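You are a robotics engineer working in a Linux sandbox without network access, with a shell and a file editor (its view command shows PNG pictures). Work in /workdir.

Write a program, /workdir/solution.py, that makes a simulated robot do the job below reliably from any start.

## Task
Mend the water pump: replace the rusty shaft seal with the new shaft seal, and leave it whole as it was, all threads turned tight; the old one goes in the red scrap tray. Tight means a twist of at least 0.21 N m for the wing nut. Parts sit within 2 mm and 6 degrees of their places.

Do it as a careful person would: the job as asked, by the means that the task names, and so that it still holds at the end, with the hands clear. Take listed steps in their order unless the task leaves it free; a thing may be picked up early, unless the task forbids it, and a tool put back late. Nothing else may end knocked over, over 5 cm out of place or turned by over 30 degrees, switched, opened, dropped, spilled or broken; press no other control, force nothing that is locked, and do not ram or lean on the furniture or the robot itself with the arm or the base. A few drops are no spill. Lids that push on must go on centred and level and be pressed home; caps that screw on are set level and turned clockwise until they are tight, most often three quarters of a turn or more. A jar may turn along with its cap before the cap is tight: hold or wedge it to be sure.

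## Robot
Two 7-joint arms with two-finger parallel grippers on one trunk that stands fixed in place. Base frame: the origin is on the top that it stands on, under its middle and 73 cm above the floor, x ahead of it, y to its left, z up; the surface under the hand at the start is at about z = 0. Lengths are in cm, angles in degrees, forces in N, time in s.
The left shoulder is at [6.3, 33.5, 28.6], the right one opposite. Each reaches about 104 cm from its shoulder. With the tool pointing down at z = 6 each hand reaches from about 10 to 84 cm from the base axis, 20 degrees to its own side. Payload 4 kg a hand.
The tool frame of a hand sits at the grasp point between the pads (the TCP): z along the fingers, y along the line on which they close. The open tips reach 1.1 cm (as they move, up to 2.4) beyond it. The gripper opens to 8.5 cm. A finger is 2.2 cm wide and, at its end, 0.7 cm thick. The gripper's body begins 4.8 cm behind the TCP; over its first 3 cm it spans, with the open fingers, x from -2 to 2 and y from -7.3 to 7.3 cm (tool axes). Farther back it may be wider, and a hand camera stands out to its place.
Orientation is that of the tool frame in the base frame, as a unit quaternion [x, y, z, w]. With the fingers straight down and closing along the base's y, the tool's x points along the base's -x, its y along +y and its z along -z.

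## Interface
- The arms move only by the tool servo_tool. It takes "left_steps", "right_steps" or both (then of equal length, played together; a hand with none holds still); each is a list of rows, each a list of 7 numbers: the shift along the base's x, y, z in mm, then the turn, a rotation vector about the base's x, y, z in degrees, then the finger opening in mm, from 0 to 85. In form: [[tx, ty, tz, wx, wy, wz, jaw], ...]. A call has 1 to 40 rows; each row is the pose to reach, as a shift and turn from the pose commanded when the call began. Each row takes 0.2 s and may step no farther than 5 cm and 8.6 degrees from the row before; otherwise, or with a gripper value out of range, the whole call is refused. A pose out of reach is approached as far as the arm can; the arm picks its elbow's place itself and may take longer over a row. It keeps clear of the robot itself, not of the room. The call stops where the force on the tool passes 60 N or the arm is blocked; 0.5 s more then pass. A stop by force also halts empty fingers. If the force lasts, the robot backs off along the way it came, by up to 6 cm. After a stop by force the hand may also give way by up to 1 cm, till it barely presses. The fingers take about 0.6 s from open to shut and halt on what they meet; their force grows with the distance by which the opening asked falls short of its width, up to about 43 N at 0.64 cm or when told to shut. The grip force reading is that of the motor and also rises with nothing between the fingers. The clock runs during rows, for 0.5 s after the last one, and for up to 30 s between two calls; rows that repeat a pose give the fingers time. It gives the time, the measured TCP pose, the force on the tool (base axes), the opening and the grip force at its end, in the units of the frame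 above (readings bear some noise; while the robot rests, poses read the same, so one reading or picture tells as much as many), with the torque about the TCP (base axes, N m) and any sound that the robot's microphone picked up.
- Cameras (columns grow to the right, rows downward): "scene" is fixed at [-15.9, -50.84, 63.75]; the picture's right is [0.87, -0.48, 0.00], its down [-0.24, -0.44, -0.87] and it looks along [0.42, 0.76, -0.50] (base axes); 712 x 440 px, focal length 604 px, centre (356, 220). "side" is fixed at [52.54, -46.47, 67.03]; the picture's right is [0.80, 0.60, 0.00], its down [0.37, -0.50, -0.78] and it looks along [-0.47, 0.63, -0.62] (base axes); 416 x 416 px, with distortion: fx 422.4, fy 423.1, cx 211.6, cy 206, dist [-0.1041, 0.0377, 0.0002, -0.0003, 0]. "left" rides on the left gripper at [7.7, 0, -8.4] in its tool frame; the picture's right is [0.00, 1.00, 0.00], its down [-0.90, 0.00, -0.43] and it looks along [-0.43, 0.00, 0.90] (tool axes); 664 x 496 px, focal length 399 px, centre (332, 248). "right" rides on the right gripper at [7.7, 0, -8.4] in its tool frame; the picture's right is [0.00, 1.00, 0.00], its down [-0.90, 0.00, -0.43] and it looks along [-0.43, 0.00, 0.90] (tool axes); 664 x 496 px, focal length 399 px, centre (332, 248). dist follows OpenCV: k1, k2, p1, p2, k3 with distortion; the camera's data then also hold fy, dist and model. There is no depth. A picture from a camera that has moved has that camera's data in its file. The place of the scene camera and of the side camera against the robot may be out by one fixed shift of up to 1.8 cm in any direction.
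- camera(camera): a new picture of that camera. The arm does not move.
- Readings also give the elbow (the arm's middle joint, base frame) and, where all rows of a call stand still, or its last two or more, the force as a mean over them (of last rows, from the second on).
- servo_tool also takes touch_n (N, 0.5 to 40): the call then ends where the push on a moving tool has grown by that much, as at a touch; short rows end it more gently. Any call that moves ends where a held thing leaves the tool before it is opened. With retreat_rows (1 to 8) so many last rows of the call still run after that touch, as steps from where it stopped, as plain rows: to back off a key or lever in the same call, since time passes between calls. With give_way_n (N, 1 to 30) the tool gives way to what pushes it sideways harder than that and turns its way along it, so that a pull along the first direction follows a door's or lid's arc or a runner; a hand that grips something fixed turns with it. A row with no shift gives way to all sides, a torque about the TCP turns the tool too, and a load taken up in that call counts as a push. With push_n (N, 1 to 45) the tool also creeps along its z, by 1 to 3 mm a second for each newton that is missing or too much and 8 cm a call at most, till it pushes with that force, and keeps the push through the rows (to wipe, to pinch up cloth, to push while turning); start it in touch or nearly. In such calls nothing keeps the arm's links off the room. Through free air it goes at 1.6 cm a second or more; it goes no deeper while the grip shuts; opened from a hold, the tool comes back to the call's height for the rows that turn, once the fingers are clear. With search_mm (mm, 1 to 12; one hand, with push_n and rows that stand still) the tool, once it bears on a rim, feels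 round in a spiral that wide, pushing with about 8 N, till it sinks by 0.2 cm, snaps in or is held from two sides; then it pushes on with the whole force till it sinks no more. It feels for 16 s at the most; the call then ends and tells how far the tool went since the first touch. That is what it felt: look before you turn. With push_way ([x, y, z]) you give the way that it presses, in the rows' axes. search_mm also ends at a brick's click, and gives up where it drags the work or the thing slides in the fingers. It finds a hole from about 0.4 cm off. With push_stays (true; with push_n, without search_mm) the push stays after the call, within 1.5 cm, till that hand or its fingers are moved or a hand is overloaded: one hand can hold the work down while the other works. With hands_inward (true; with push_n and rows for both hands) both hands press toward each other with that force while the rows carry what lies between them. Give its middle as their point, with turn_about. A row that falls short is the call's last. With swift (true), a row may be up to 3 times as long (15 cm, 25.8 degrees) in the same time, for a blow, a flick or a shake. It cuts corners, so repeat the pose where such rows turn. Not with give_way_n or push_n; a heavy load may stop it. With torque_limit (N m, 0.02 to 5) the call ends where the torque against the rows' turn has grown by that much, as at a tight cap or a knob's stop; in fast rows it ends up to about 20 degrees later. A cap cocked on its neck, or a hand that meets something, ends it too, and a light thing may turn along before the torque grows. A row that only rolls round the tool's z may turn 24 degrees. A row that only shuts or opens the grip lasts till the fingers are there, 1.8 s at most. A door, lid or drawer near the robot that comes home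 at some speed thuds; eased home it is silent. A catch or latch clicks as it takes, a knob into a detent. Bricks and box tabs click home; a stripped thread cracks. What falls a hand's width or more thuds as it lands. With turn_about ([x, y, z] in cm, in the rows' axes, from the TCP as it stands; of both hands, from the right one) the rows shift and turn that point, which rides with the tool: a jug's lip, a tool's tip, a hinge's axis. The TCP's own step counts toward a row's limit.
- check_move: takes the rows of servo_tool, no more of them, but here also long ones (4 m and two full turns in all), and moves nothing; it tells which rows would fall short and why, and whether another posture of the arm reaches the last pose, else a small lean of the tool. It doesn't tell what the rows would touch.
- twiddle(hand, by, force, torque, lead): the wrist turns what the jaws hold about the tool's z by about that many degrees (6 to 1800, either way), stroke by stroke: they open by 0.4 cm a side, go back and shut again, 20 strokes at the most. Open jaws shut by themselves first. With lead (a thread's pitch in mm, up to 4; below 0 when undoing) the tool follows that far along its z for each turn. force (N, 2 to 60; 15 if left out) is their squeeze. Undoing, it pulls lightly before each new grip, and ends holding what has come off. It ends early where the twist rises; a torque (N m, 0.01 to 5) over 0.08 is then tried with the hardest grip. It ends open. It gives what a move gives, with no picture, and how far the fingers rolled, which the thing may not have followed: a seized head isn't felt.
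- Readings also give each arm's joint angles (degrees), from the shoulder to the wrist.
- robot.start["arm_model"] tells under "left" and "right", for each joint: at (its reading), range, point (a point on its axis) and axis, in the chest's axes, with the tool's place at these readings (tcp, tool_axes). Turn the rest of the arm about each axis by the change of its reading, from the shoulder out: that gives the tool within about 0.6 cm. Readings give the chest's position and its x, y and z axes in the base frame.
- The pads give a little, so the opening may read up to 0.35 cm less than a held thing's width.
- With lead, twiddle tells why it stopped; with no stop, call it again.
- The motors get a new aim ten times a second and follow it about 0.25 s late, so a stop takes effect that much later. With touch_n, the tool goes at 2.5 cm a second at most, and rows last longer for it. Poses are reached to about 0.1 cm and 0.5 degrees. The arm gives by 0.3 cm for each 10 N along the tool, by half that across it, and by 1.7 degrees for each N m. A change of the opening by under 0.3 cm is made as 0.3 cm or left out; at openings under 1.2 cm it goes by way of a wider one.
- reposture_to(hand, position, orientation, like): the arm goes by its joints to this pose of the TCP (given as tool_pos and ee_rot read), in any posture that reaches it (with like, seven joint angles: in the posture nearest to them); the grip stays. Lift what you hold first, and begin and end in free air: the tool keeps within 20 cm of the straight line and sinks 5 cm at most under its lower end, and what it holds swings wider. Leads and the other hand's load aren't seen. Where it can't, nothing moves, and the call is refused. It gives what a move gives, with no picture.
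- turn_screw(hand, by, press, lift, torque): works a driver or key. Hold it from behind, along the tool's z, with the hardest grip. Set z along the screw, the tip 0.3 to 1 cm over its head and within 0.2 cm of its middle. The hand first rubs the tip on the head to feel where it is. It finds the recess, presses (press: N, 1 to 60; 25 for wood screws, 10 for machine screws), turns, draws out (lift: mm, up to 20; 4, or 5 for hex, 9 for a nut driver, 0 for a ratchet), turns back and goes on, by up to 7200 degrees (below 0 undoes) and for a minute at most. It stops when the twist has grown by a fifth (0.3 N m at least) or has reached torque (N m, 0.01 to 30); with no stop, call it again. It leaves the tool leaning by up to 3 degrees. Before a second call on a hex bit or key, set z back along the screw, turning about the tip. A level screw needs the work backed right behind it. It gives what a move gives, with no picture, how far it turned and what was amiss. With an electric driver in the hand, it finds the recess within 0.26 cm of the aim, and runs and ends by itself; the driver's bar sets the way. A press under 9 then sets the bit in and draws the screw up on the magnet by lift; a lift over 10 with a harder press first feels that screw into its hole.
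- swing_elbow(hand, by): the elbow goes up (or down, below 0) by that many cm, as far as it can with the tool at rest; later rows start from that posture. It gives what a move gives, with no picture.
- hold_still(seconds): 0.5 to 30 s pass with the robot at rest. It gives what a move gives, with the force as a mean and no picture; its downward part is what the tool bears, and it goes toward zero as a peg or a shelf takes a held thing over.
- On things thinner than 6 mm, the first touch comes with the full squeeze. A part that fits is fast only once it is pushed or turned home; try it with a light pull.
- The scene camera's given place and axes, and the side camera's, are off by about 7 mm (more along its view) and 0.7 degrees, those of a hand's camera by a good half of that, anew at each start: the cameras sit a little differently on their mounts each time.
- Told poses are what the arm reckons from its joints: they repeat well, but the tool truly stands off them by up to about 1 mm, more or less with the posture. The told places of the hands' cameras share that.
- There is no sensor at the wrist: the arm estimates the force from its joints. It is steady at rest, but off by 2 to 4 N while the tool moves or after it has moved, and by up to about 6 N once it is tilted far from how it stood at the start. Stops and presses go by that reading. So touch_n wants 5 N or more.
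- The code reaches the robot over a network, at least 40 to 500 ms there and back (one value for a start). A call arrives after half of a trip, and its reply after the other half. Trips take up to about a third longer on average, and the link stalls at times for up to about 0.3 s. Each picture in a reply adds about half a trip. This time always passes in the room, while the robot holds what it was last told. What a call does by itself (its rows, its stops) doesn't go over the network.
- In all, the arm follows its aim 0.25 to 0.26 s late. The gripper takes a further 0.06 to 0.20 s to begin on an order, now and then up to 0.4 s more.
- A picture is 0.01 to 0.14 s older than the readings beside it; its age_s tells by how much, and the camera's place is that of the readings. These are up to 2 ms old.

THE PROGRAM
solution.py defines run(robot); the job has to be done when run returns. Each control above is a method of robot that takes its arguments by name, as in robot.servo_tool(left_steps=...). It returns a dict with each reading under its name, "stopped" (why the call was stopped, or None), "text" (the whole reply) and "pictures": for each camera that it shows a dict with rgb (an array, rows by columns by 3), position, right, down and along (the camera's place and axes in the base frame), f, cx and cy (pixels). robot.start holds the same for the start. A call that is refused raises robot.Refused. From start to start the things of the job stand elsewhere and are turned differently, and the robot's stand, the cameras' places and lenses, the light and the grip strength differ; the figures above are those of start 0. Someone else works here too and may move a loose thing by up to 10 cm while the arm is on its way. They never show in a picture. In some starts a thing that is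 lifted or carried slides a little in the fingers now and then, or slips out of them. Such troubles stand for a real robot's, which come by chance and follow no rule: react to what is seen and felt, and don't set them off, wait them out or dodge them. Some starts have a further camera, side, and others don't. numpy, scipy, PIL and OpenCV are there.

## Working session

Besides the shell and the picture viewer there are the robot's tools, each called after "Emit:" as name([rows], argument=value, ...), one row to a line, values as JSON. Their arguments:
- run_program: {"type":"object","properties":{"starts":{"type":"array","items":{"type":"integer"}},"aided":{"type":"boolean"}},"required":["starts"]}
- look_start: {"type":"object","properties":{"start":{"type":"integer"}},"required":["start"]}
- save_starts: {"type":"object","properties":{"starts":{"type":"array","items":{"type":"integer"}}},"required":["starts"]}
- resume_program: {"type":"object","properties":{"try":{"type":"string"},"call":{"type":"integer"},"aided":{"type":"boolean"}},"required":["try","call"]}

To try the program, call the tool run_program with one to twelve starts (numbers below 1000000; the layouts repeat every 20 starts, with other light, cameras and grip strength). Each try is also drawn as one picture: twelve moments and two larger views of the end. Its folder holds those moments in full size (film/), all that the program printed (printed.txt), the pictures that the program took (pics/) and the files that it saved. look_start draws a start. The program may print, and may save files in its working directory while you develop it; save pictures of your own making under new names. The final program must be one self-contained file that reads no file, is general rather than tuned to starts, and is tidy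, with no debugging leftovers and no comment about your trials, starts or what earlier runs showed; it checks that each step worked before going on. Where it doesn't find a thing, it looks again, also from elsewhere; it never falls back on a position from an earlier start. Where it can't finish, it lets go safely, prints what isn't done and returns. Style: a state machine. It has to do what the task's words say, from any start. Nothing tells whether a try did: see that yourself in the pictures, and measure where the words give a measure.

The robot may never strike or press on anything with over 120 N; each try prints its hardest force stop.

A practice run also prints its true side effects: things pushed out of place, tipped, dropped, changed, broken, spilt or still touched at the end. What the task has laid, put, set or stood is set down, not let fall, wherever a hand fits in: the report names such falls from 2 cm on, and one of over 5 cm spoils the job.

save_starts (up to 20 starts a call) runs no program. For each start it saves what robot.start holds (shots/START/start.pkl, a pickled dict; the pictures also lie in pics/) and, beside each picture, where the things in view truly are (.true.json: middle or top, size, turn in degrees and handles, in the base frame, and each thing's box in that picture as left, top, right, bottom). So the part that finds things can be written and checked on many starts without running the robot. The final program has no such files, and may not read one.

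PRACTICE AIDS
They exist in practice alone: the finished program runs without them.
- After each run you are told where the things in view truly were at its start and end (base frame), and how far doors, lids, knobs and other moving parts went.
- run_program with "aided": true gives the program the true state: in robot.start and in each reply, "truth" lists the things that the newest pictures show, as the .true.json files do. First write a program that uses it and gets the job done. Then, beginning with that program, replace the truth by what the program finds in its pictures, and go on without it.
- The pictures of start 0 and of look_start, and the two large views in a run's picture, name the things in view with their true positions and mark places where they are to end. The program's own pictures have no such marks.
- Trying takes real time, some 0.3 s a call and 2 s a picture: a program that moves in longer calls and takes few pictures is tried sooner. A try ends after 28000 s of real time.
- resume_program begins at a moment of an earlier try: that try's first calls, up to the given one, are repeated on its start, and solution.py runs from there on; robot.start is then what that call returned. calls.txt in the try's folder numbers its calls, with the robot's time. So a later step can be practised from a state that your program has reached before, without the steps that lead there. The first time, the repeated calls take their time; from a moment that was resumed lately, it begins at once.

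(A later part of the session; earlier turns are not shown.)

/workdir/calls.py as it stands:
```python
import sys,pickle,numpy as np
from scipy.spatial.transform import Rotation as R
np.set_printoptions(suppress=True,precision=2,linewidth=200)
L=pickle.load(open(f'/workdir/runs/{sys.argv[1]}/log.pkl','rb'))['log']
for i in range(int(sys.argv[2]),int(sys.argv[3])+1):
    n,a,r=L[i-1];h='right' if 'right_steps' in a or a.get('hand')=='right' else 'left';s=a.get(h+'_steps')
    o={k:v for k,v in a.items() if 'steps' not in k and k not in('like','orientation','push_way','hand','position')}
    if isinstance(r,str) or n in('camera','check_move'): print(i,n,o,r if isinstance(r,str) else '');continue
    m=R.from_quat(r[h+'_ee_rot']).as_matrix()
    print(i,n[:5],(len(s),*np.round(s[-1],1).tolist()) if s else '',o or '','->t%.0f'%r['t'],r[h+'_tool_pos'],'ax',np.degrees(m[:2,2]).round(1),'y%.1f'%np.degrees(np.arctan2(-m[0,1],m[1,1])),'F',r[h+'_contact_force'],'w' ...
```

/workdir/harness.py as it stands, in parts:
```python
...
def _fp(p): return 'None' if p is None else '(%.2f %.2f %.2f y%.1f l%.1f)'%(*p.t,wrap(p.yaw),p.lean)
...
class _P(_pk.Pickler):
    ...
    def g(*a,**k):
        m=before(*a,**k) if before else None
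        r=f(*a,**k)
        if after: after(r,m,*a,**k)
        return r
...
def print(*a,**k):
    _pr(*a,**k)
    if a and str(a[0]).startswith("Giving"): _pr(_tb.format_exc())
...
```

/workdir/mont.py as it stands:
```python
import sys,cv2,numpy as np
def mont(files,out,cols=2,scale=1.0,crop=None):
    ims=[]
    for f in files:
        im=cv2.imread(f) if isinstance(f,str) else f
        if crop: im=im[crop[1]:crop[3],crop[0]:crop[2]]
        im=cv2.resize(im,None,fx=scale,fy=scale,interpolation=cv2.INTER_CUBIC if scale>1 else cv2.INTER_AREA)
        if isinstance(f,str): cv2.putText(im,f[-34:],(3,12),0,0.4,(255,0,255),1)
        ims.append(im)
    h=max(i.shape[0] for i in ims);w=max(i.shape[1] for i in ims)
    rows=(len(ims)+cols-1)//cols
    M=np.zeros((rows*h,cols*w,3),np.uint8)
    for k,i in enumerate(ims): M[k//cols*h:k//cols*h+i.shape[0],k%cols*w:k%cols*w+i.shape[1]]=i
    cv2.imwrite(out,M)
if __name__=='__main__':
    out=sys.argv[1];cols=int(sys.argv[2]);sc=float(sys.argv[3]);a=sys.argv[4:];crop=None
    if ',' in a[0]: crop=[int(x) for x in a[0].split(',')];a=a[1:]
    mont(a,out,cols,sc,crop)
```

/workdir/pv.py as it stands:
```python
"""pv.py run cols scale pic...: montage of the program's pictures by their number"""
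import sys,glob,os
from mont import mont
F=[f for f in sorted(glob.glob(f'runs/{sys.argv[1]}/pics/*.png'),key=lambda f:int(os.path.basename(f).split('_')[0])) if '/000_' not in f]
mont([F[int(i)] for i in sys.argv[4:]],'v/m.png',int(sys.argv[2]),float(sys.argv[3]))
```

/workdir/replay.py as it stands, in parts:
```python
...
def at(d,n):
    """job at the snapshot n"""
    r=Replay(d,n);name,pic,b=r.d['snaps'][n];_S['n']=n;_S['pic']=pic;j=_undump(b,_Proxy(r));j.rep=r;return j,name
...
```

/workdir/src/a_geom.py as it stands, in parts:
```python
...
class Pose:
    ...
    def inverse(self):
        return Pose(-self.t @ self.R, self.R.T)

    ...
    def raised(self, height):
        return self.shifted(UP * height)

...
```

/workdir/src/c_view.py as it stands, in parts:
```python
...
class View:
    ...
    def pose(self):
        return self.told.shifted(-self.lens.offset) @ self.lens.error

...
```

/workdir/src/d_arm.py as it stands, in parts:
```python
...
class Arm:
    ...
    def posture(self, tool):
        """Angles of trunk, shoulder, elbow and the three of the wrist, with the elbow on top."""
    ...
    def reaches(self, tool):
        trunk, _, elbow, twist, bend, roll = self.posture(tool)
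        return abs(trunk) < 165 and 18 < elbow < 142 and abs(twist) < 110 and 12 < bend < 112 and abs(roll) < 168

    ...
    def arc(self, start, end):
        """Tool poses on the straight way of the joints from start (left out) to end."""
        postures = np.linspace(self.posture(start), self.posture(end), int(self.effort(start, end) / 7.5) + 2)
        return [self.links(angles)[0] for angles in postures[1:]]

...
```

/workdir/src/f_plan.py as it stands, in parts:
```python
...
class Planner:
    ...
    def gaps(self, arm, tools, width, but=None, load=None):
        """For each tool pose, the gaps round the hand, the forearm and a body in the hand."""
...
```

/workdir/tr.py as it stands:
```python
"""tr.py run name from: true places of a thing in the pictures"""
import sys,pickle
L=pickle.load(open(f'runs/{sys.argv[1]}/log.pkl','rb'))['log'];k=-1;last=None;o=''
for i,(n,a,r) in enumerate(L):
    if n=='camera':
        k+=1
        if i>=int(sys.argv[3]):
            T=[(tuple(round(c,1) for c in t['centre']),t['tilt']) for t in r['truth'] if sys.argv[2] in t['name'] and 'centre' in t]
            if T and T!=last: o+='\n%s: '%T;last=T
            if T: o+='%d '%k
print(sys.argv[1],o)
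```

```bash
cd /workdir && cat t13.py replay.py; grep -n -A12 'DROP impeller' runs/028_start4/printed.txt | cut -c1-200 | head -40; python3 calls.py 028_start4 366 392 | cut -c1-200
```

```text
"""t13.py run:call:skip:n [pin|rel]: fits on the n pictures after a snapshot"""
from replay import *
ims=[];H={NUT:50,IMPELLER:75,COVER:150,NEW_SEAL:50,OLD_SEAL:50}
_ad=Scene.adopt
def ad(s,t,vs,found,least):
    o=s.bodies(t)
    for sc,p in best(found,3): print('     %.2f unrest %.2f edges %.2f'%(sc,s.oddness(t,p),np.mean([v.edge_score([(t.kind.shape,p)],o) for v in vs])),_fp(p),len(vs))
    _ad(s,t,vs,found,least)
    if found:
        for v in (vs*3)[:3]: ims.append(draw(v,[(t.kind.shape,t.pose if t.state==LOOSE else best(found)[0][1])],o,sc=300/(2*H[t.kind.shape]),half=H[t.kind.shape]))
Scene.adopt=ad
for d in sys.argv[1:]:
    r,c,skip,n,how=d.split(':');j,name=at(r,int(c));th=j.thing
    vs=[next_view(j,int(skip))]+[next_view(j) for _ in range(int(n)-1)]
    t=time.time();print(d,th.name,th.state);getattr(j.scene,{'p':'find_on_pin','r':'relocate'}[how])(th,vs);print('   cpu %.0f'%(time.time()-t))
ims+=[ims[0]*0]*(-len(ims)%6)
cv2.imwrite('v/reloc.png',np.vstack([np.hstack(ims[i:i+6]) for i in range(0,len(ims),6)]))
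"""replay.py run [run...]: runs the present source on a recorded log, as long as the calls agree"""
import os;os.environ['OMP_NUM_THREADS']=os.environ['OPENBLAS_NUM_THREADS']='1'
import sys,pickle,glob,time,build
from mont import mont
exec(build.dev_source());CFG['offline']=True
class Replay:
    class Refused(Exception): pass
    def __init__(s,d,n=0):
        s.d=pickle.load(open(f'/workdir/runs/{d}/log.pkl','rb'));s.log=s.d['log'];s.n=n
        s.files=[f for f in sorted(glob.glob(f'/workdir/runs/{d}/pics/*.png'),key=lambda f:int(os.path.basename(f).split('_')[0])) if '/000_' not in f]
        s.start=next((r for k,a,r in s.log[:n][::-1] if k not in('camera','check_move') and isinstance(r,dict)),s.d['start'])
    def __getattr__(s,name):
        def call(**k):
            if s.n>=len(s.log) or s.log[s.n][0]!=name: print('replay ends at',s.n,name);raise _Stop()
            r=s.log[s.n][2];s.n+=1
            if isinstance(r,str): raise s.Refused(r)
            if name=='camera':
                s.file=s.files[sum(l[0]=='camera' for l in s.log[:s.n])-1];s.raw=r['pictures'][k['camera']]['rgb']=cv2.imread(s.file)[...,::-1]
            return r
        return call
def at(d,n):
    """job at the snapshot n"""
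    r=Replay(d,n);name,pic,b=r.d['snaps'][n];_S['n']=n;_S['pic']=pic;j=_undump(b,_Proxy(r));j.rep=r;return j,name
def next_view(j,skip=0):
    r=j.rep
    for _ in range(skip+1):
        while r.log[r.n][0]!='camera':
            if isinstance(r.log[r.n][2],dict) and r.log[r.n][0]!='check_move':
                for a in j.arms: a.reply=r.log[r.n][2]
            r.n+=1
        v=[a for a in j.arms if a.side==r.log[r.n][1]['camera']][0].look()
    v.raw=r.raw;v.file=r.file;return v
def draw(v,bodies,others=(),sc=3,half=70):
    c=v.project(bodies[0][1].t).astype(int);x0,y0=np.clip(c-half,0,v.size-2*half)
    im=cv2.resize(v.raw[y0:y0+2*half,x0:x0+2*half,::-1],None,fx=sc,fy=sc,interpolation=cv2.INTER_CUBIC)
    for q in (v.visible_edges(bodies,list(others))[1]+.5-(x0,y0))*sc-.5: cv2.circle(im,(int(round(q[0])),int(round(q[1]))),1,(255,0,255),-1)
    return im
__all__=[k for k in globals() if not k.startswith('__')]
if __name__=='__main__':
    for d in sys.argv[1:]:
        print('=====',d);_S.update(n=0,pic=0)
        if ':' in d:
            j,name=at(d.split(':')[0],int(d.split(':')[1]));j.survey=getattr(j,name)
            try: j.run()
            except _Stop: pass
        else: run(Replay(d))
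151:DROP impeller (23.96 -6.97 22.56 y157.5 l179.9)
152-carry: the left hand has lost what it held
153-[recover] #364 t889 cpu145 left impeller pump (23.94 -6.98 22.55 y157.4 l179.8) w0.00
154-[choose] #368 t892 cpu146 left impeller pump (23.93 -6.98 22.54 y157.4 l179.8) w1.28
155-[search] #368 t892 cpu146 left impeller bench (23.93 -6.98 22.54 y157.4 l179.8) w1.28
156-[scan] #368 t892 cpu146 left impeller bench (23.93 -6.98 22.54 y157.4 l179.8) w1.28
157-[choose] #371 t897 cpu147 left impeller bench (23.81 -6.92 32.41 y150.0 l165.0) w8.53
158-[scan] #371 t897 cpu147 left impeller bench (23.81 -6.92 32.41 y150.0 l165.0) w8.53
159-[choose] #374 t902 cpu149 left impeller bench (31.36 -2.70 30.16 y-150.0 l165.0) w8.53
160-[scan] #374 t902 cpu149 left impeller bench (31.36 -2.70 30.16 y-150.0 l165.0) w8.53
161-   pic60 relocate impeller loose (23.91 -7.00 12.39 y-156.6 l179.2) s0.79 err [-0.08 -0.01 -1.76] ty3 tl0
162-[choose] #377 t908 cpu173 left impeller bench (32.22 -9.21 30.16 y165.0 l165.0) w8.53
163-[plan] #377 t908 cpu173 left impeller bench (32.22 -9.21 30.16 y165.0 l165.0) w8.53
366 servo (2, 0.0, 0.0, 0.0, 0.0, 0.0, 0.0, 13.0)  ->t891 [23.93, -6.98, 22.54] ax [-0.  -0.2] y157.4 F [-0.2, 1.0, -0.3] w 1.28 g 0.1 
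367 servo (1, 0.0, 0.0, 0.0, 0.0, 0.0, 0.0, 13.0)  ->t892 [23.93, -6.98, 22.54] ax [-0.  -0.2] y157.4 F [-0.3, 0.9, -0.3] w 1.28 g 0.1 
368 camera {'camera': 'left'} 
369 servo (2, 0.0, 0.0, 0.0, 0.0, 0.0, 0.0, 85.0)  ->t895 [23.93, -6.98, 22.54] ax [-0.  -0.2] y157.3 F [-0.5, 0.9, -0.4] w 8.53 g 0.1 
370 servo (6, -1.2, 0.6, 98.7, -6.4, -13.5, -7.3, 85.0)  ->t897 [23.89, -6.92, 32.49] ax [12.7 -7.3] y150.0 F [0.4, 1.6, -0.6] w 8.53 g 0.0 
371 camera {'camera': 'left'} 
372 servo (12, 75.6, 42.1, -22.6, 0.0, 31.4, 58.6, 85.0)  ->t901 [31.42, -2.68, 30.17] ax [-13.1  -7.2] y-150.1 F [-1.3, 1.7, 0.0] w 8.53 g 0.1 
373 repos   ->t902 [31.41, -2.68, 30.16] ax [-13.   -7.2] y-150.1 F [-1.2, 1.3, -1.4] w 8.53 g 0.0 
374 camera {'camera': 'left'} 
375 servo (10, 8.6, -65.1, 0.0, -0.0, -0.0, -45.0, 85.0)  ->t907 [32.23, -9.27, 30.08] ax [-14.3   4. ] y165.0 F [-0.6, 2.1, -1.0] w 8.53 g 0.1 
376 repos   ->t908 [32.19, -9.29, 30.12] ax [-14.3   3.8] y165.0 F [0.0, 2.3, -0.9] w 8.53 g 0.2 
377 camera {'camera': 'left'} 
378 servo (2, 0.0, 0.0, 0.0, 0.0, 0.0, 0.0, 71.0)  ->t940 [32.23, -9.27, 30.11] ax [-14.3   3.9] y165.0 F [0.2, 2.4, -0.7] w 7.12 g 0.1 
379 servo (20, -80.9, 27.8, -115.5, -17.2, 34.1, 80.6, 71.0)  ->t945 [24.11, -6.39, 18.57] ax [-16.3 -40.7] y-111.5 F [0.4, 1.0, -0.5] w 7.12 g 0.1 
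380 camera {'camera': 'left'} 
381 servo (1, 0.0, -0.0, -15.0, -0.0, -0.0, -0.0, 71.0)  ->t947 [24.14, -6.41, 17.06] ax [-16.3 -40.6] y-111.7 F [2.1, 1.5, 0.0] w 7.12 g 0.0 
382 servo (11, 0.0, 0.0, -35.0, 0.0, 0.0, 0.0, 71.0) {'touch_n': 10} ->t950 [24.18, -6.46, 13.63] ax [-16.2 -40.6] y-111.6 F [1.6, 1.2, 1.0] w 7.12 g 0.1 
383 servo (2, 0.0, 0.0, 0.0, 0.0, 0.0, 0.0, 0.0)  ->t951 [24.18, -6.26, 13.71] ax [-13.4 -41.7] y-108.7 F [-2.0, 3.2, 2.9] w 5.75 g 32.7 
384 servo (12, 0.0, 0.0, 40.2, 0.0, 0.0, 0.0, 0.0) {'touch_n': 15} ->t952 [24.19, -6.25, 13.71] ax [-13.1 -41.8] y-108.5 F [2.4, 0.5, -1.1] w 5.75 g 32.0 stopped in row 4 (left hand): the force 
385 servo (1, 0.0, 0.0, -1.1, 0.0, 0.0, 0.0, 0.0)  ->t953 [24.19, -6.25, 13.7] ax [-13.  -41.7] y-108.4 F [2.0, 1.4, 3.1] w 5.75 g 32.0 
386 servo (2, 0.0, 0.0, 0.0, 0.0, 0.0, 0.0, 70.5)  ->t955 [24.18, -6.25, 13.6] ax [-13.5 -41.6] y-109.0 F [1.6, 0.7, -0.7] w 7.12 g 0.0 
387 servo (4, 0.0, 0.0, 50.0, 0.0, 0.0, 0.0, 70.5)  ->t956 [24.16, -6.2, 18.56] ax [-13.5 -41.6] y-109.0 F [2.5, 1.3, -1.3] w 7.12 g 0.1 
388 camera {'camera': 'left'} 
389 servo (2, 0.0, 0.0, 0.0, 0.0, 0.0, 0.0, 71.0)  ->t971 [24.14, -6.23, 18.57] ax [-13.5 -41.6] y-109.0 F [2.8, 1.1, -0.8] w 7.12 g 0.2 
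390 servo (2, -0.3, -2.3, 0.4, 0.2, 1.2, -2.6, 71.0)  ->t973 [24.16, -6.48, 18.67] ax [-15.7 -41. ] y-111.0 F [1.8, 2.4, -1.2] w 7.12 g 0.1 
391 camera {'camera': 'left'} 
392 servo (1, 0.0, -0.0, -15.0, -0.0, -0.0, -0.0, 71.0)  ->t975 [24.12, -6.49, 17.13] ax [-16.  -40.9] y-111.4 F [0.8, 1.5, -0.9] w 7.12 g 0.1 
```

```bash
cd /workdir && python3 t13.py 028_start4:368:0:3:p 028_start4:368:0:3:r
```

```text
028_start4:368:0:3:p impeller fallen
     0.79 unrest 0.04 edges 0.64 (23.91 -7.00 12.39 y-156.6 l179.2) 3
     0.79 unrest 0.04 edges 0.64 (23.90 -7.00 12.39 y151.6 l179.1) 3
     0.78 unrest 0.04 edges 0.63 (23.90 -7.00 12.39 y-175.4 l179.1) 3
   pic60 relocate impeller loose (23.91 -7.00 12.39 y-156.6 l179.2) s0.79 err [-0.08 -0.01 -1.76] ty3 tl0
   cpu 19
028_start4:368:0:3:r impeller fallen
     0.79 unrest 0.04 edges 0.64 (23.90 -7.00 12.39 y-61.2 l179.0) 3
     0.79 unrest 0.04 edges 0.64 (23.91 -7.01 12.39 y-29.1 l179.1) 3
     0.79 unrest 0.04 edges 0.64 (23.91 -7.01 12.39 y-28.8 l179.1) 3
   pic60 relocate impeller loose (23.90 -7.00 12.39 y-61.2 l179.0) s0.79 err [-0.08 -0.01 -1.76] ty3 tl0
   cpu 31
```

View /workdir/v/reloc.png

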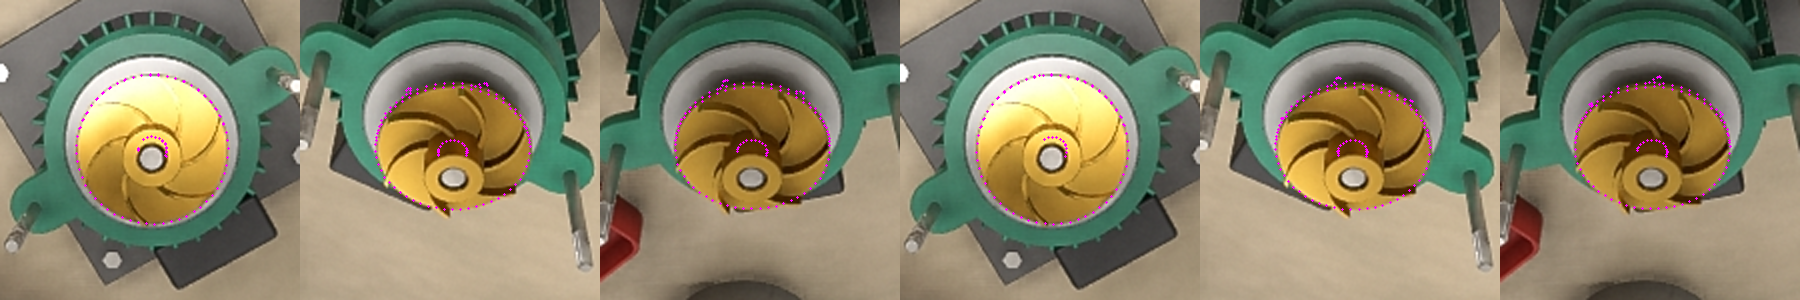

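```bash
cd /workdir && grep -n -B14 -A3 -m3 'carry.*cover bench\|carry.*cover open' runs/028_start11/printed.txt | tail -30 | cut -c1-200; tail -45 runs/028_start11/printed.txt | cut -c1-160 | head -24; tail -8 runs/028_start11/printed.txt | cut -c1-200; cat t24.py
```

```text
134-   pic48 relocate second wing nut loose (32.18 13.20 0.00 y-112.1 l0.0) s0.76 err [-0.02 -0.   -0.05] ty68 tl0
135-[choose] #279 t797 cpu209 left second wing nut bench (27.25 7.29 16.16 y45.0 l165.0) w8.53
136-[plan] #279 t797 cpu209 left cover bench (27.25 7.29 16.16 y45.0 l165.0) w8.53
137-[approach] #279 t797 cpu209 left cover bench (27.25 7.29 16.16 y45.0 l165.0) w8.53
138-   pic49 inspect cover (29.04 -11.98 10.40 y0.2 l0.0) s0.82 err [ 0.04  0.02 -0.  ] ty0 tl0
139-[take] #282 t816 cpu213 left cover bench (29.02 -11.95 21.90 y67.5 l180.0) w4.72
140:[carry] #287 t830 cpu213 left cover bench (29.04 -11.98 25.00 y67.7 l180.0) w3.13
141-DROP cover (11.26 -15.98 23.66 y14.2 l180.0)
142-   >> #290 servo_tool heard: thud
143-carry: the left hand has lost what it held
--
194-[plan] #374 t1043 cpu307 left impeller pump (29.07 -11.95 18.30 y55.0 l179.7) w3.83
195-[approach] #374 t1043 cpu307 left impeller pump (29.07 -11.95 18.30 y55.0 l179.7) w3.83
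196-[take] #379 t1050 cpu308 left impeller pump (13.59 -18.20 8.36 y29.0 l180.0) w3.56
197-[carry] #383 t1058 cpu308 left impeller pump (13.54 -18.21 5.55 y28.8 l180.0) w2.19
198-[line_up] #389 t1069 cpu308 left impeller pump (29.03 -11.95 19.56 y90.0 l180.0) w2.19
199-   pic66 hold True (29.04 -11.83 16.20 y-0.3 l0.1) slid [-0.09  0.03  0.  ] [ 0.04 -0.    0.12] s0.74 err [ 0.04  0.07 -0.05] ty0 tl0
200-[mount] #390 t1069 cpu309 left impeller pump (29.03 -11.95 19.56 y90.0 l180.0) w2.19
201-   feel short 0.42 at z 15.48 [2.1, 1.8, 0.3]
202-   pic67 inspect impeller (29.02 -11.99 12.20 y-0.1 l0.0) s0.69 err [ 0.02  0.01 -0.05] ty0 tl0
203-[choose] #395 t1077 cpu312 left impeller pump (29.06 -12.04 20.55 y89.9 l179.9) w3.51
204-[plan] #395 t1077 cpu312 left cover pump (29.06 -12.04 20.55 y89.9 l179.9) w3.51
205-[approach] #395 t1077 cpu312 left cover pump (29.06 -12.04 20.55 y89.9 l179.9) w3.51
206-[take] #402 t1092 cpu313 left cover pump (6.57 -23.72 11.71 y-121.2 l165.0) w4.72
207-[carry] #406 t1100 cpu313 left cover pump (6.57 -23.71 8.90 y-121.3 l165.0) w3.40
208:[carry] #406 t1100 cpu313 left cover bench (6.57 -23.71 8.90 y-121.3 l165.0) w3.40
209:[carry] #406 t1100 cpu318 left cover open (6.57 -23.71 8.90 y-121.3 l165.0) w3.40
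210-[carry] #406 t1100 cpu322 left cover bench (6.57 -23.71 8.90 y-121.3 l165.0) w3.40
211-[carry] #406 t1100 cpu327 left cover open (6.57 -23.71 8.90 y-121.3 l165.0) w3.40
212-[carry] #406 t1100 cpu331 left cover bench (6.57 -23.71 8.90 y-121.3 l165.0) w3.40
































from replay import *
_w=Planner.way
def w(p,arm,goal,load=None):
    r=_w(p,arm,goal,load)
    g=lambda t:p.gaps(arm,[t],arm.width,load=load)[0]
    print('   way',arm.side,_fp(arm.pose),arm.posture(arm.pose).round(),'gap %.1f'%g(arm.pose).min(),'->',_fp(goal),arm.posture(goal).round(),'gap %.1f@%d'%(g(goal).min(),g(goal).argmin()),bool(r));return r
Planner.way=w
for d in sys.argv[1:]:
    j,name=at(d.split(':')[0],int(d.split(':')[1]));j.survey=getattr(j,name);CFG['stop']=lambda n,j:n=='recover'
    try: j.run()
    except _Stop: pass
```

```bash
cd /workdir && ls runs/028_start11 runs/028_start11/film; grep -n -B8 -A3 -m1 'w3.04' runs/028_start26/printed.txt | cut -c1-200
```

```text
runs/028_start11:
calls.txt
film
film.png
log.pkl
pics
printed.txt
solution.py

runs/028_start11/film:
00_0s.png
01_55s.png
02_80s.png
03_134s.png
04_193s.png
05_240s.png
06_353s.png
07_442s.png
08_617s.png
09_894s.png
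10_1019s.png
11_1140s.png
263-[scan] #509 t1329 cpu415 left first wing nut bench (44.61 17.99 16.16 y-120.0 l165.0) w8.51
264-[choose] #511 t1331 cpu416 left first wing nut bench (44.54 11.69 17.86 y-165.0 l180.0) w8.51
265-[scan] #511 t1331 cpu416 left first wing nut bench (44.54 11.69 17.86 y-165.0 l180.0) w8.51
266-   pic86 relocate first wing nut loose (41.13 9.73 0.73 y31.4 l91.1) s0.71 err [ 0.02 -0.06  0.01] ty32 tl90
267-[choose] #514 t1336 cpu424 left first wing nut bench (38.10 18.84 16.16 y-75.0 l165.0) w8.51
268-[plan] #514 t1336 cpu424 left first wing nut bench (38.10 18.84 16.16 y-75.0 l165.0) w8.51
269-[approach] #514 t1336 cpu425 left first wing nut bench (38.10 18.84 16.16 y-75.0 l165.0) w8.51
270-[take] #524 t1373 cpu425 left first wing nut bench (39.36 8.93 7.53 y16.0 l135.0) w4.52
271:[find_hold] #528 t1379 cpu425 left first wing nut bench (39.18 8.81 4.73 y17.8 l135.0) w3.04
272-   pic88 hold Found (41.01 9.76 2.95 y30.7 l91.4) slid 0 0 0 0 0 0 misfit0.04 err [-0.11 -0.12  0.03] ty32 tl91
273-[carry] #529 t1379 cpu429 left first wing nut bench (39.18 8.81 4.73 y17.8 l135.0) w3.04
274-[carry] #529 t1379 cpu433 left first wing nut open (39.18 8.81 4.73 y17.8 l135.0) w3.04
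```

```bash
cd /workdir && cat > t29.py <<'EOF'
from replay import *
for d in sys.argv[1:]:
    j,name=at(d.split(':')[0],int(d.split(':')[1]));arm=j.arm;p=j.planner;load=(j.thing.kind.shape,j.grasp.inverse())
    print(d,name,_fp(arm.pose),arm.posture(arm.pose).round(),'leaflet',_fp(j.scene.leaflet))
    for h in (0,1,2,3,5,7,12,17,23,30):
        t=arm.pose.raised(h);g=p.gaps(arm,[t],arm.width,load=load)[0];g0=p.gaps(arm,[t],arm.width)[0]
        print('  ',h,arm.reaches(t),arm.posture(t).round(),'gap %.2f@%d/%d  noload %.2f@%d'%(g.min(),g.argmin(),len(g),g0.min(),g0.argmin()))
    back=arm.arc(arm.pose, arm.trail[-1][-1]) + arm.trail[-1][::-1]
    print([(_fp(t),round(float(p.gaps(arm,[t],arm.width,load=load).min()),1)) for t in back][:12])
EOF
python3 t29.py 028_start11:406 028_start26:529
```

```text
028_start11:406 carry (6.57 -23.71 8.90 y-121.3 l165.0) [ -85.   41.   93.  -15.   35. -132.] leaflet (47.21 -10.68 0.00 y-10.1 l0.0)
   0 True [ -85.   41.   93.  -15.   35. -132.] gap 0.08@95/253  noload 1.03@48
   1 True [ -85.   40.   92.  -15.   37. -132.] gap 0.08@95/253  noload 1.03@48
   2 True [ -85.   39.   92.  -14.   38. -133.] gap 0.08@95/253  noload 1.03@48
   3 True [ -85.   38.   91.  -14.   39. -134.] gap 0.08@95/253  noload 0.97@47
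   5 True [ -85.   36.   90.  -13.   42. -135.] gap 0.06@43/253  noload 0.06@43
   7 True [ -85.   35.   89.  -13.   45. -136.] gap -0.63@43/253  noload -0.63@43
   12 True [ -85.   32.   84.  -11.   53. -138.] gap -0.71@42/253  noload -0.71@42
   17 True [ -85.   29.   79.  -10.   60. -139.] gap 0.08@95/253  noload 1.51@19
   23 True [ -85.   27.   71.   -9.   70. -141.] gap -2.11@94/253  noload 0.72@3
   30 True [ -85.   27.   58.   -9.   83. -143.] gap -0.63@75/253  noload 3.40@41
[('(6.57 -23.72 11.71 y-121.2 l165.0)', 0.1), ('(6.57 -23.72 11.71 y-121.2 l165.0)', 0.1), ('(7.57 -23.47 12.05 y-127.6 l165.5)', 0.4), ('(8.58 -23.20 12.39 y-134.1 l166.1)', 0.9), ('(9.59 -22.91 12.74 y-140.5 l166.7)', 1.4), ('(10.60 -22.59 13.09 y-147.1 l167.2)', 2.1), ('(11.61 -22.25 13.44 y-153.6 l167.8)', 2.9), ('(12.62 -21.89 13.80 y-160.2 l168.4)', 3.4), ('(13.63 -21.50 14.16 y-166.8 l169.0)', 3.4), ('(14.64 -21.09 14.52 y-173.4 l169.6)', 3.1), ('(15.65 -20.65 14.89 y180.0 l170.3)', 3.0), ('(16.66 -20.19 15.26 y173.3 l170.9)', 3.4)]
028_start26:529 carry (39.18 8.81 4.73 y17.8 l135.0) [-69.  46. 128.  88.  45.   8.] leaflet (34.35 -22.76 0.00 y21.3 l0.0)
   0 True [-69.  46. 128.  88.  45.   8.] gap 0.06@31/82  noload 0.06@31
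   1 True [-69.  44. 128.  86.  45.  10.] gap 0.06@31/82  noload 0.06@31
   2 True [-69.  43. 129.  85.  45.  13.] gap 0.06@31/82  noload 0.06@31
   3 True [-69.  41. 128.  83.  45.  15.] gap 0.06@31/82  noload 0.06@31
   5 True [-69.  37. 128.  79.  46.  20.] gap 0.06@31/82  noload 0.06@31
   7 True [-69.  34. 128.  76.  47.  25.] gap -0.04@31/82  noload -0.04@31
   12 True [-69.  26. 126.  67.  50.  38.] gap -0.04@31/82  noload -0.04@31
   17 True [-69.  19. 123.  60.  54.  49.] gap 0.22@31/82  noload 0.22@31
   23 True [-69.  13. 117.  54.  61.  61.] gap 2.22@23/82  noload 2.22@23
   30 True [-69.   7. 109.  49.  70.  73.] gap 3.40@41/82  noload 3.40@41
[('(40.11 7.94 6.83 y17.4 l133.5)', -1.0), ('(40.92 7.23 8.98 y17.2 l132.1)', -1.9), ('(41.61 6.67 11.15 y17.1 l130.9)', -2.6), ('(42.17 6.24 13.32 y17.1 l129.9)', -3.2), ('(42.62 5.95 15.48 y17.2 l129.1)', -3.6), ('(42.94 5.78 17.62 y17.4 l128.4)', -3.3), ('(43.14 5.72 19.72 y17.6 l128.0)', -2.5), ('(43.23 5.76 21.77 y17.9 l127.8)', -1.8), ('(43.20 5.90 23.77 y18.1 l127.8)', -0.9), ('(43.07 6.11 25.72 y18.3 l128.1)', -0.4), ('(42.83 6.38 27.60 y18.4 l128.5)', -0.0), ('(42.48 6.72 29.41 y18.4 l129.2)', 0.2)]
```

```bash
cd /workdir && python3 tr.py 028_start45 impeller 295 | cut -c1-150 | head -30; grep -n 'inspect impeller\|hold\|stopped\|DROP' runs/028_start45/printed.txt | tail -12 | cut -c1-200; grep -n -A60 'DROP cover' runs/028_start13/printed.txt | grep -v choose | cut -c1-150 | head -30
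```

```text
028_start45 
[((24.0, -12.0, 17.1), 0)]: 49 
[((24.0, -12.0, 13.2), 0)]: 50 51 52 53 54 55 56 57 58 59 60 61 62 63 64 65 66 67 68 69 70 71 72 73 74 75 76 77 78 79 
119:   pic43 hold True (31.03 3.56 7.54 y-118.7 l62.9) slid [-0.01 -0.02  0.  ] [-0.01 -0.06  0.58] s0.75 err [-0.01 -0.28 -0.33] ty-85 tl64
136:   pic49 hold True (23.93 -11.95 16.14 y-0.2 l0.0) slid [-0.04 -0.02 -0.  ] [ 0.01 -0.04  0.34] s0.73 err [-0.07  0.05 -0.01] ty-120 tl0
139:   pic50 inspect impeller (23.99 -12.00 12.18 y0.3 l0.0) s0.73 err [-0.01  0.   -0.07] ty-120 tl0
157:DROP cover (16.01 -16.86 20.74 y-119.9 l180.0)
173:[find_hold] #353 t959 cpu295 left cover open (4.97 -18.53 7.69 y-52.0 l165.0) w2.35
174:   pic60 hold Unknown (9.14 -22.89 8.05 y128.2 l165.6) slid 0 0 0 0 0 0 misfit0.02 err [-0.09 -0.01  1.24] ty128 tl162
176:carry: the left arm was stopped
180:   pic61 hold False (36.08 44.16 10.22 y78.2 l81.0) slid [-0.08  0.   -0.  ] [ 0.    0.02 -0.05] s0.02 err [-5.08 -0.62 -2.91] ty53 tl34
196:   pic67 hold True (23.98 -12.02 17.99 y-0.2 l0.2) slid [-0.03 -0.04 -0.01] [0.11 0.09 0.07] s0.78 err [-0.03 -0.01 -0.01] ty0 tl0
205:DROP first wing nut (24.46 -20.63 21.09 y40.1 l180.0)
223:   pic75 hold True (23.97 -17.53 18.02 y-161.0 l0.7) slid [ 0.   -0.04  0.  ] [ 1.18  0.05 -2.03] s0.77 err [-0.03 -0.04 -0.03] ty17 tl0
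234:   pic78 hold True (23.94 -6.48 17.98 y24.4 l0.4) slid [-0.07 -0.03 -0.  ] [-0.04  0.06 -2.73] s0.77 err [-0.06  0.03  0.03] ty21 tl1
117:DROP cover (37.06 1.08 28.35 y42.5 l180.0)
118-   >> #263 servo_tool heard: thud
119-carry: the left hand has lost what it held
120-[recover] #264 t780 cpu134 left cover pump (35.58 -1.04 27.80 y39.7 l179.9) w0.00
122-[search] #268 t784 cpu134 left cover bench (35.58 -1.04 27.80 y39.7 l179.9) w1.28
123-[scan] #268 t784 cpu135 left cover bench (35.58 -1.04 27.80 y39.7 l179.9) w1.28
124-   pic42 review second wing nut loose -> missing (34.03 6.22 -0.00 y101.2 l0.0) s0.27 err [-0.07  0.12 -0.05] ty-94 tl0
126-[scan] #271 t789 cpu135 left cover bench (31.80 -3.22 17.86 y30.0 l180.0) w8.48
127-   pic43 review second wing nut missing -> loose (34.06 6.17 -0.00 y86.4 l0.0) s0.64 err [-0.04  0.07 -0.05] ty-94 tl0
129-[scan] #274 t795 cpu136 left cover bench (31.80 1.14 17.86 y-30.0 l180.0) w8.48
130-   pic44 review second wing nut loose -> missing (34.06 6.17 -0.00 y86.4 l0.0) s0.19 err [-0.04  0.07 -0.05] ty-94 tl0
131-   pic44 relocate cover fallen
133-[scan] #277 t804 cpu189 left cover bench (36.70 -5.25 17.86 y105.0 l180.0) w8.48
135-[scan] #280 t839 cpu191 left cover bench (19.96 -23.82 18.41 y75.0 l165.0) w8.48
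137-[scan] #284 t847 cpu193 left cover bench (8.84 -15.05 17.86 y45.0 l180.0) w8.48
138-   pic47 review second wing nut missing -> loose (30.46 -3.18 -0.00 y47.8 l0.0) s0.58 err [-3.64 -9.28 -0.05] ty-94 tl0
139-   pic47 relocate cover fallen
141-[scan] #286 t852 cpu246 left cover bench (16.84 -3.05 17.86 y45.0 l180.0) w8.48
142-   pic48 review second wing nut loose -> missing (30.46 -3.18 -0.00 y47.8 l0.0) s0.11 err [-3.64 -9.28 -0.05] ty-94 tl0
144-[scan] #289 t887 cpu249 left cover bench (33.80 -16.18 17.86 y75.0 l180.0) w8.48
146-[scan] #294 t899 cpu250 left cover bench (29.99 -5.90 29.16 y-135.0 l165.0) w8.48
148-[scan] #296 t906 cpu252 left cover bench (8.90 -5.45 23.76 y-105.0 l165.0) w8.48
150-[scan] #301 t921 cpu253 left cover bench (-7.85 -13.96 18.41 y15.0 l165.0) w8.48
152-[scan] #306 t935 cpu255 left cover bench (30.00 -29.36 17.86 y90.0 l180.0) w8.48
153-   calibrated right (24.02 -12.04 0.00 y-0.2 l0.0) [-0.29  0.3   0.91] [-0.06 -0.37  0.14] leaflet (41.39 -22.11 0.00 y14.2 l0.0)
155-[scan] #335 t1019 cpu260 right cover bench (33.28 -44.22 16.16 y165.0 l165.0) w8.51
157-[scan] #335 t1019 cpu262 right cover bench (33.28 -44.22 16.16 y165.0 l165.0) w8.51
158-   pic58 review second wing nut missing -> loose (34.03 6.13 -0.00 y86.8 l0.0) s0.79 err [-0.07  0.03 -0.05] ty-94 tl0
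159-   pic58 relocate cover fallen
161-[scan] #348 t1059 cpu299 left cover bench (42.22 8.28 16.16 y-105.0 l165.0) w8.48
```

```bash
cd /workdir && python3 pv.py 028_start13 3 0.8 42 43 44 47 58 59 && cp v/m.png v/m1.png; sed -n 136,200p runs/028_start45/printed.txt | cut -c1-170 | grep -v '^\[choose\|^\[scan'
```

```text
   pic49 hold True (23.93 -11.95 16.14 y-0.2 l0.0) slid [-0.04 -0.02 -0.  ] [ 0.01 -0.04  0.34] s0.73 err [-0.07  0.05 -0.01] ty-120 tl0
[mount] #303 t843 cpu225 left impeller pump (23.97 -11.99 19.56 y157.5 l180.0) w2.15
   feel short 0.49 at z 15.55 [2.3, 1.1, -0.3]
   pic50 inspect impeller (23.99 -12.00 12.18 y0.3 l0.0) s0.73 err [-0.01  0.   -0.07] ty-120 tl0
[plan] #308 t851 cpu228 left cover pump (24.02 -11.97 20.59 y158.0 l179.9) w3.48
[approach] #308 t851 cpu228 left cover pump (24.02 -11.97 20.59 y158.0 l179.9) w3.48
   pic51 review cover loose -> loose (4.16 -16.20 0.01 y-24.8 l0.0) s0.62 err [ 0.37  0.4  -0.09] ty-20 tl0
[plan] #311 t859 cpu230 left cover pump (6.15 -14.91 11.49 y160.3 l180.0) w4.67
[approach] #311 t859 cpu230 left cover pump (6.15 -14.91 11.49 y160.3 l180.0) w4.67
   pic52 review cover loose -> missing (4.16 -16.20 0.01 y-24.8 l0.0) s0.07 err [4.57 3.3  0.01] ty-20 tl0
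[search] #314 t863 cpu232 left cover pump (4.16 -16.20 11.50 y177.7 l180.0) w4.67
   pic53 review cover missing -> loose (-0.34 -19.42 -0.01 y-20.5 l0.0) s0.80 err [ 0.03  0.   -0.01] ty-20 tl0
[plan] #317 t868 cpu234 left cover pump (8.52 -16.20 17.86 y-180.0 l180.0) w8.47
[approach] #317 t868 cpu234 left cover pump (8.52 -16.20 17.86 y-180.0 l180.0) w8.47
[take] #321 t876 cpu234 left cover pump (-0.34 -19.42 11.49 y-133.0 l180.0) w4.67
[carry] #325 t883 cpu234 left cover pump (-0.37 -19.42 8.68 y-132.9 l179.9) w3.13
DROP cover (16.01 -16.86 20.74 y-119.9 l180.0)
carry: the left hand has lost what it held
[recover] #331 t893 cpu234 left cover pump (18.13 -15.89 22.49 y-118.2 l179.9) w0.00
[search] #335 t897 cpu235 left cover bench (18.12 -15.89 22.47 y-118.2 l179.9) w1.28
   pic58 relocate cover loose (9.44 -23.19 5.92 y131.2 l165.3) s0.84 err [-0.11  0.01 -0.29] ty131 tl165
[plan] #344 t911 cpu276 left cover bench (17.00 -20.09 18.86 y75.0 l180.0) w8.53
[approach] #344 t911 cpu294 left cover open (17.00 -20.09 18.86 y75.0 l180.0) w8.53
   pic59 review cover loose -> loose (9.13 -22.99 5.92 y128.0 l165.3) s0.50 err [-0.    0.67 -0.09] ty128 tl178
[take] #349 t952 cpu295 left cover open (5.03 -18.97 10.49 y-48.8 l165.0) w3.65
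[find_hold] #353 t959 cpu295 left cover open (4.97 -18.53 7.69 y-52.0 l165.0) w2.35
   pic60 hold Unknown (9.14 -22.89 8.05 y128.2 l165.6) slid 0 0 0 0 0 0 misfit0.02 err [-0.09 -0.01  1.24] ty128 tl162
[carry] #354 t959 cpu307 left cover open (4.97 -18.53 7.69 y-52.0 l165.0) w2.35
carry: the left arm was stopped
[recover] #358 t985 cpu309 left cover open (14.62 -12.96 21.07 y-22.0 l161.4) w2.23
[carry] #360 t987 cpu309 left cover open (14.77 -12.69 23.85 y-21.7 l161.5) w2.20
[check_spot] #365 t1003 cpu310 left cover open (40.21 41.68 14.17 y-124.9 l97.4) w2.20
   pic61 hold False (36.08 44.16 10.22 y78.2 l81.0) slid [-0.08  0.   -0.  ] [ 0.    0.02 -0.05] s0.02 err [-5.08 -0.62 -2.91] ty53 tl34
[set_down] #366 t1003 cpu311 left cover open (40.21 41.68 14.17 y-124.9 l97.4) w2.20
[search] #370 t1011 cpu311 left cover bench (40.20 41.68 13.39 y-125.2 l97.5) w3.68
   pic65 relocate cover loose (40.08 52.55 -0.00 y19.2 l0.1) s0.80 err [ 0.05 -0.05 -0.  ] ty19 tl0
[plan] #380 t1030 cpu351 left cover pump (39.98 42.01 17.86 y150.0 l180.0) w8.53
[approach] #380 t1030 cpu352 left cover pump (39.98 42.01 17.86 y150.0 l180.0) w8.53
[take] #386 t1071 cpu352 left cover pump (40.06 52.12 11.70 y86.7 l165.0) w4.73
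[carry] #390 t1078 cpu352 left cover pump (40.06 52.14 8.89 y86.5 l165.1) w3.13
[line_up] #396 t1103 cpu353 left cover pump (23.83 -12.39 24.70 y67.5 l165.1) w3.13
   pic67 hold True (23.98 -12.02 17.99 y-0.2 l0.2) slid [-0.03 -0.04 -0.01] [0.11 0.09 0.07] s0.78 err [-0.03 -0.01 -0.01] ty0 tl0
[mount] #397 t1103 cpu354 left cover pump (23.83 -12.39 24.70 y67.5 l165.1) w3.13
   feel short 0.53 at z 17.11 [2.6, -0.4, -4.4]
   pic68 inspect cover (23.98 -11.99 10.40 y-0.1 l0.0) s0.78 err [-0.02  0.01  0.  ] ty0 tl0
```

View /workdir/v/m1.png

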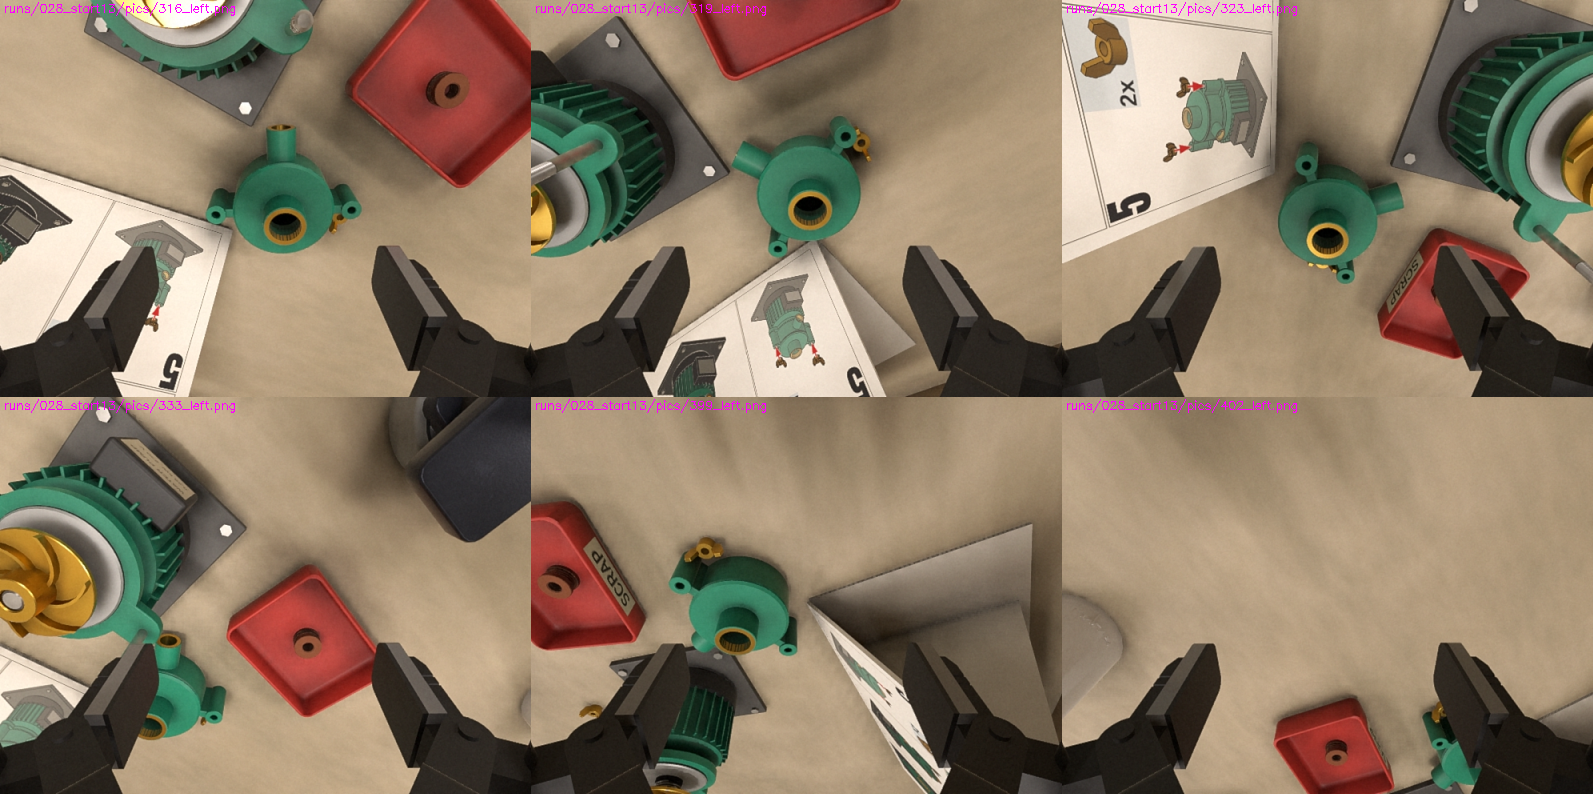

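```bash
cd /workdir && python3 t13.py 028_start13:268:0:3:r; cat t26.py
```

```text
028_start13:268:0:3:r cover fallen
     0.44 unrest 0.14 edges 0.24 (33.94 0.63 5.03 y-160.0 l147.7) 3
     0.43 unrest 0.13 edges 0.24 (33.95 0.65 5.04 y-160.7 l147.2) 3
     0.40 unrest 0.20 edges 0.20 (33.73 0.18 4.72 y-151.7 l137.1) 3
   pic44 relocate cover fallen
   cpu 39
from replay import *
import replay
r,c,skip,n=sys.argv[1].split(':');j,name=at(r,int(c));th=j.thing;o=j.scene.bodies(th)
vs=[next_view(j,int(skip))]+[next_view(j) for _ in range(int(n)-1)]
_r=refine
def rf(views,kind,guesses,others,span):
    f=_r(views,kind,guesses,others,span)
    for g,(s,p) in zip(guesses,f): print(_fp(g),'->','%.2f %.2f'%(s,j.scene.oddness(th,p)),_fp(p))
    for s,p in best(f,3): print('best %.2f %.2f'%(s,j.scene.oddness(th,p)),_fp(p))
    return f
replay.refine=rf
j.scene.relocate(th,vs)
```

View /workdir/v/reloc.png

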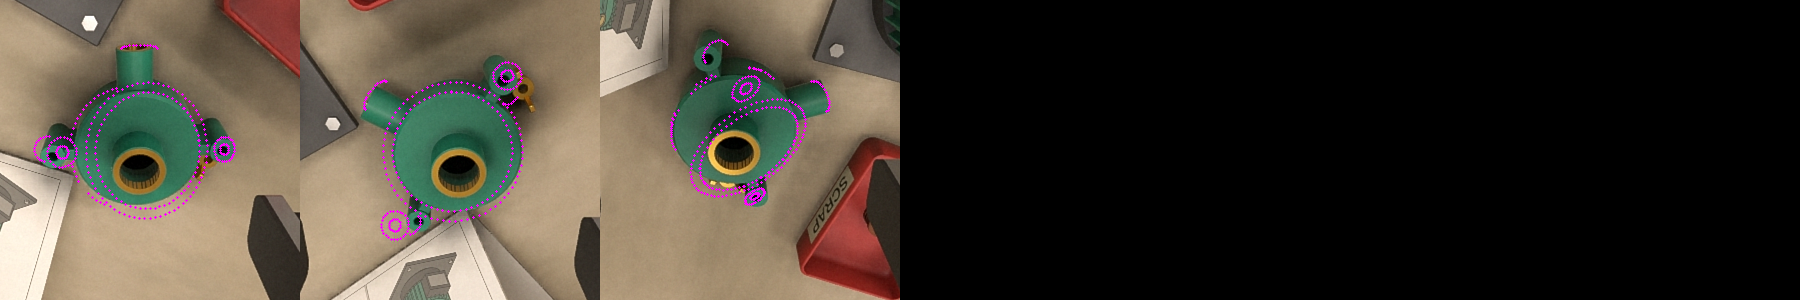

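```bash
cd /workdir && python3 t26.py 028_start13:268:0:3; grep -n 'def _err\|def _truth' -A16 harness.py | head -50
```

```text
(35.97 -1.35 6.35 y-66.3 l90.0) -> 0.07 0.00 (35.63 -1.35 6.14 y-64.6 l89.9)
(35.86 -0.26 4.60 y9.5 l54.0) -> 0.19 0.01 (36.12 -0.30 4.19 y9.7 l53.3)
(35.90 -0.90 6.04 y0.3 l72.0) -> 0.12 0.05 (35.58 -1.13 5.53 y6.6 l71.7)
(36.03 -0.88 7.18 y-120.3 l108.0) -> 0.14 0.16 (36.02 -0.88 6.30 y-129.3 l109.6)
(36.28 -0.47 5.41 y-11.8 l72.0) -> 0.14 0.08 (36.28 -0.57 4.82 y-9.7 l71.6)
(36.09 -0.11 6.35 y-47.4 l90.0) -> 0.08 0.01 (35.87 0.01 5.95 y-39.1 l88.1)
(35.76 0.04 2.65 y17.8 l36.0) -> 0.34 0.00 (35.76 -0.15 2.67 y18.7 l35.7)
(35.80 -0.12 3.73 y28.6 l36.0) -> 0.22 0.00 (35.86 -0.32 3.60 y28.7 l36.0)
(34.66 1.43 3.73 y36.8 l36.0) -> 0.26 0.00 (34.28 1.41 3.68 y37.2 l37.0)
(35.98 -0.63 6.04 y59.7 l72.0) -> 0.06 0.00 (35.85 -0.80 5.89 y63.5 l69.9)
(33.99 0.93 6.34 y-158.2 l144.0) -> 0.30 0.02 (34.07 0.80 6.00 y-157.4 l142.4)
(35.75 -0.56 7.31 y-133.3 l126.0) -> 0.21 0.06 (35.49 -0.83 7.18 y-133.9 l126.3)
(33.21 1.94 6.55 y168.2 l108.0) -> 0.17 0.00 (33.08 1.82 6.40 y169.9 l110.6)
(35.86 -0.89 5.14 y13.3 l54.0) -> 0.11 0.00 (35.65 -1.07 4.91 y15.4 l53.5)
(35.86 -0.52 5.69 y-47.4 l90.0) -> 0.08 0.12 (35.84 -0.73 6.51 y-47.4 l90.1)
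(34.01 1.86 7.31 y-154.7 l126.0) -> 0.16 0.09 (34.12 2.05 6.61 y-154.4 l125.5)
(35.50 -0.95 6.55 y-88.2 l108.0) -> 0.23 0.02 (35.43 -1.13 6.22 y-93.4 l109.1)
(35.26 -1.21 6.78 y-129.5 l126.0) -> 0.24 0.15 (35.46 -1.32 6.51 y-129.8 l125.7)
(35.92 0.24 4.02 y14.3 l54.0) -> 0.24 0.00 (35.77 0.14 4.21 y14.6 l55.0)
(35.30 -0.54 6.34 y-136.3 l144.0) -> 0.31 0.15 (35.46 -0.71 5.60 y-137.7 l144.7)
best 0.44 0.14 (33.94 0.63 5.03 y-160.0 l147.7)
best 0.43 0.13 (33.95 0.65 5.04 y-160.7 l147.2)
best 0.40 0.20 (33.73 0.18 4.72 y-151.7 l137.1)
   pic44 relocate cover fallen
```

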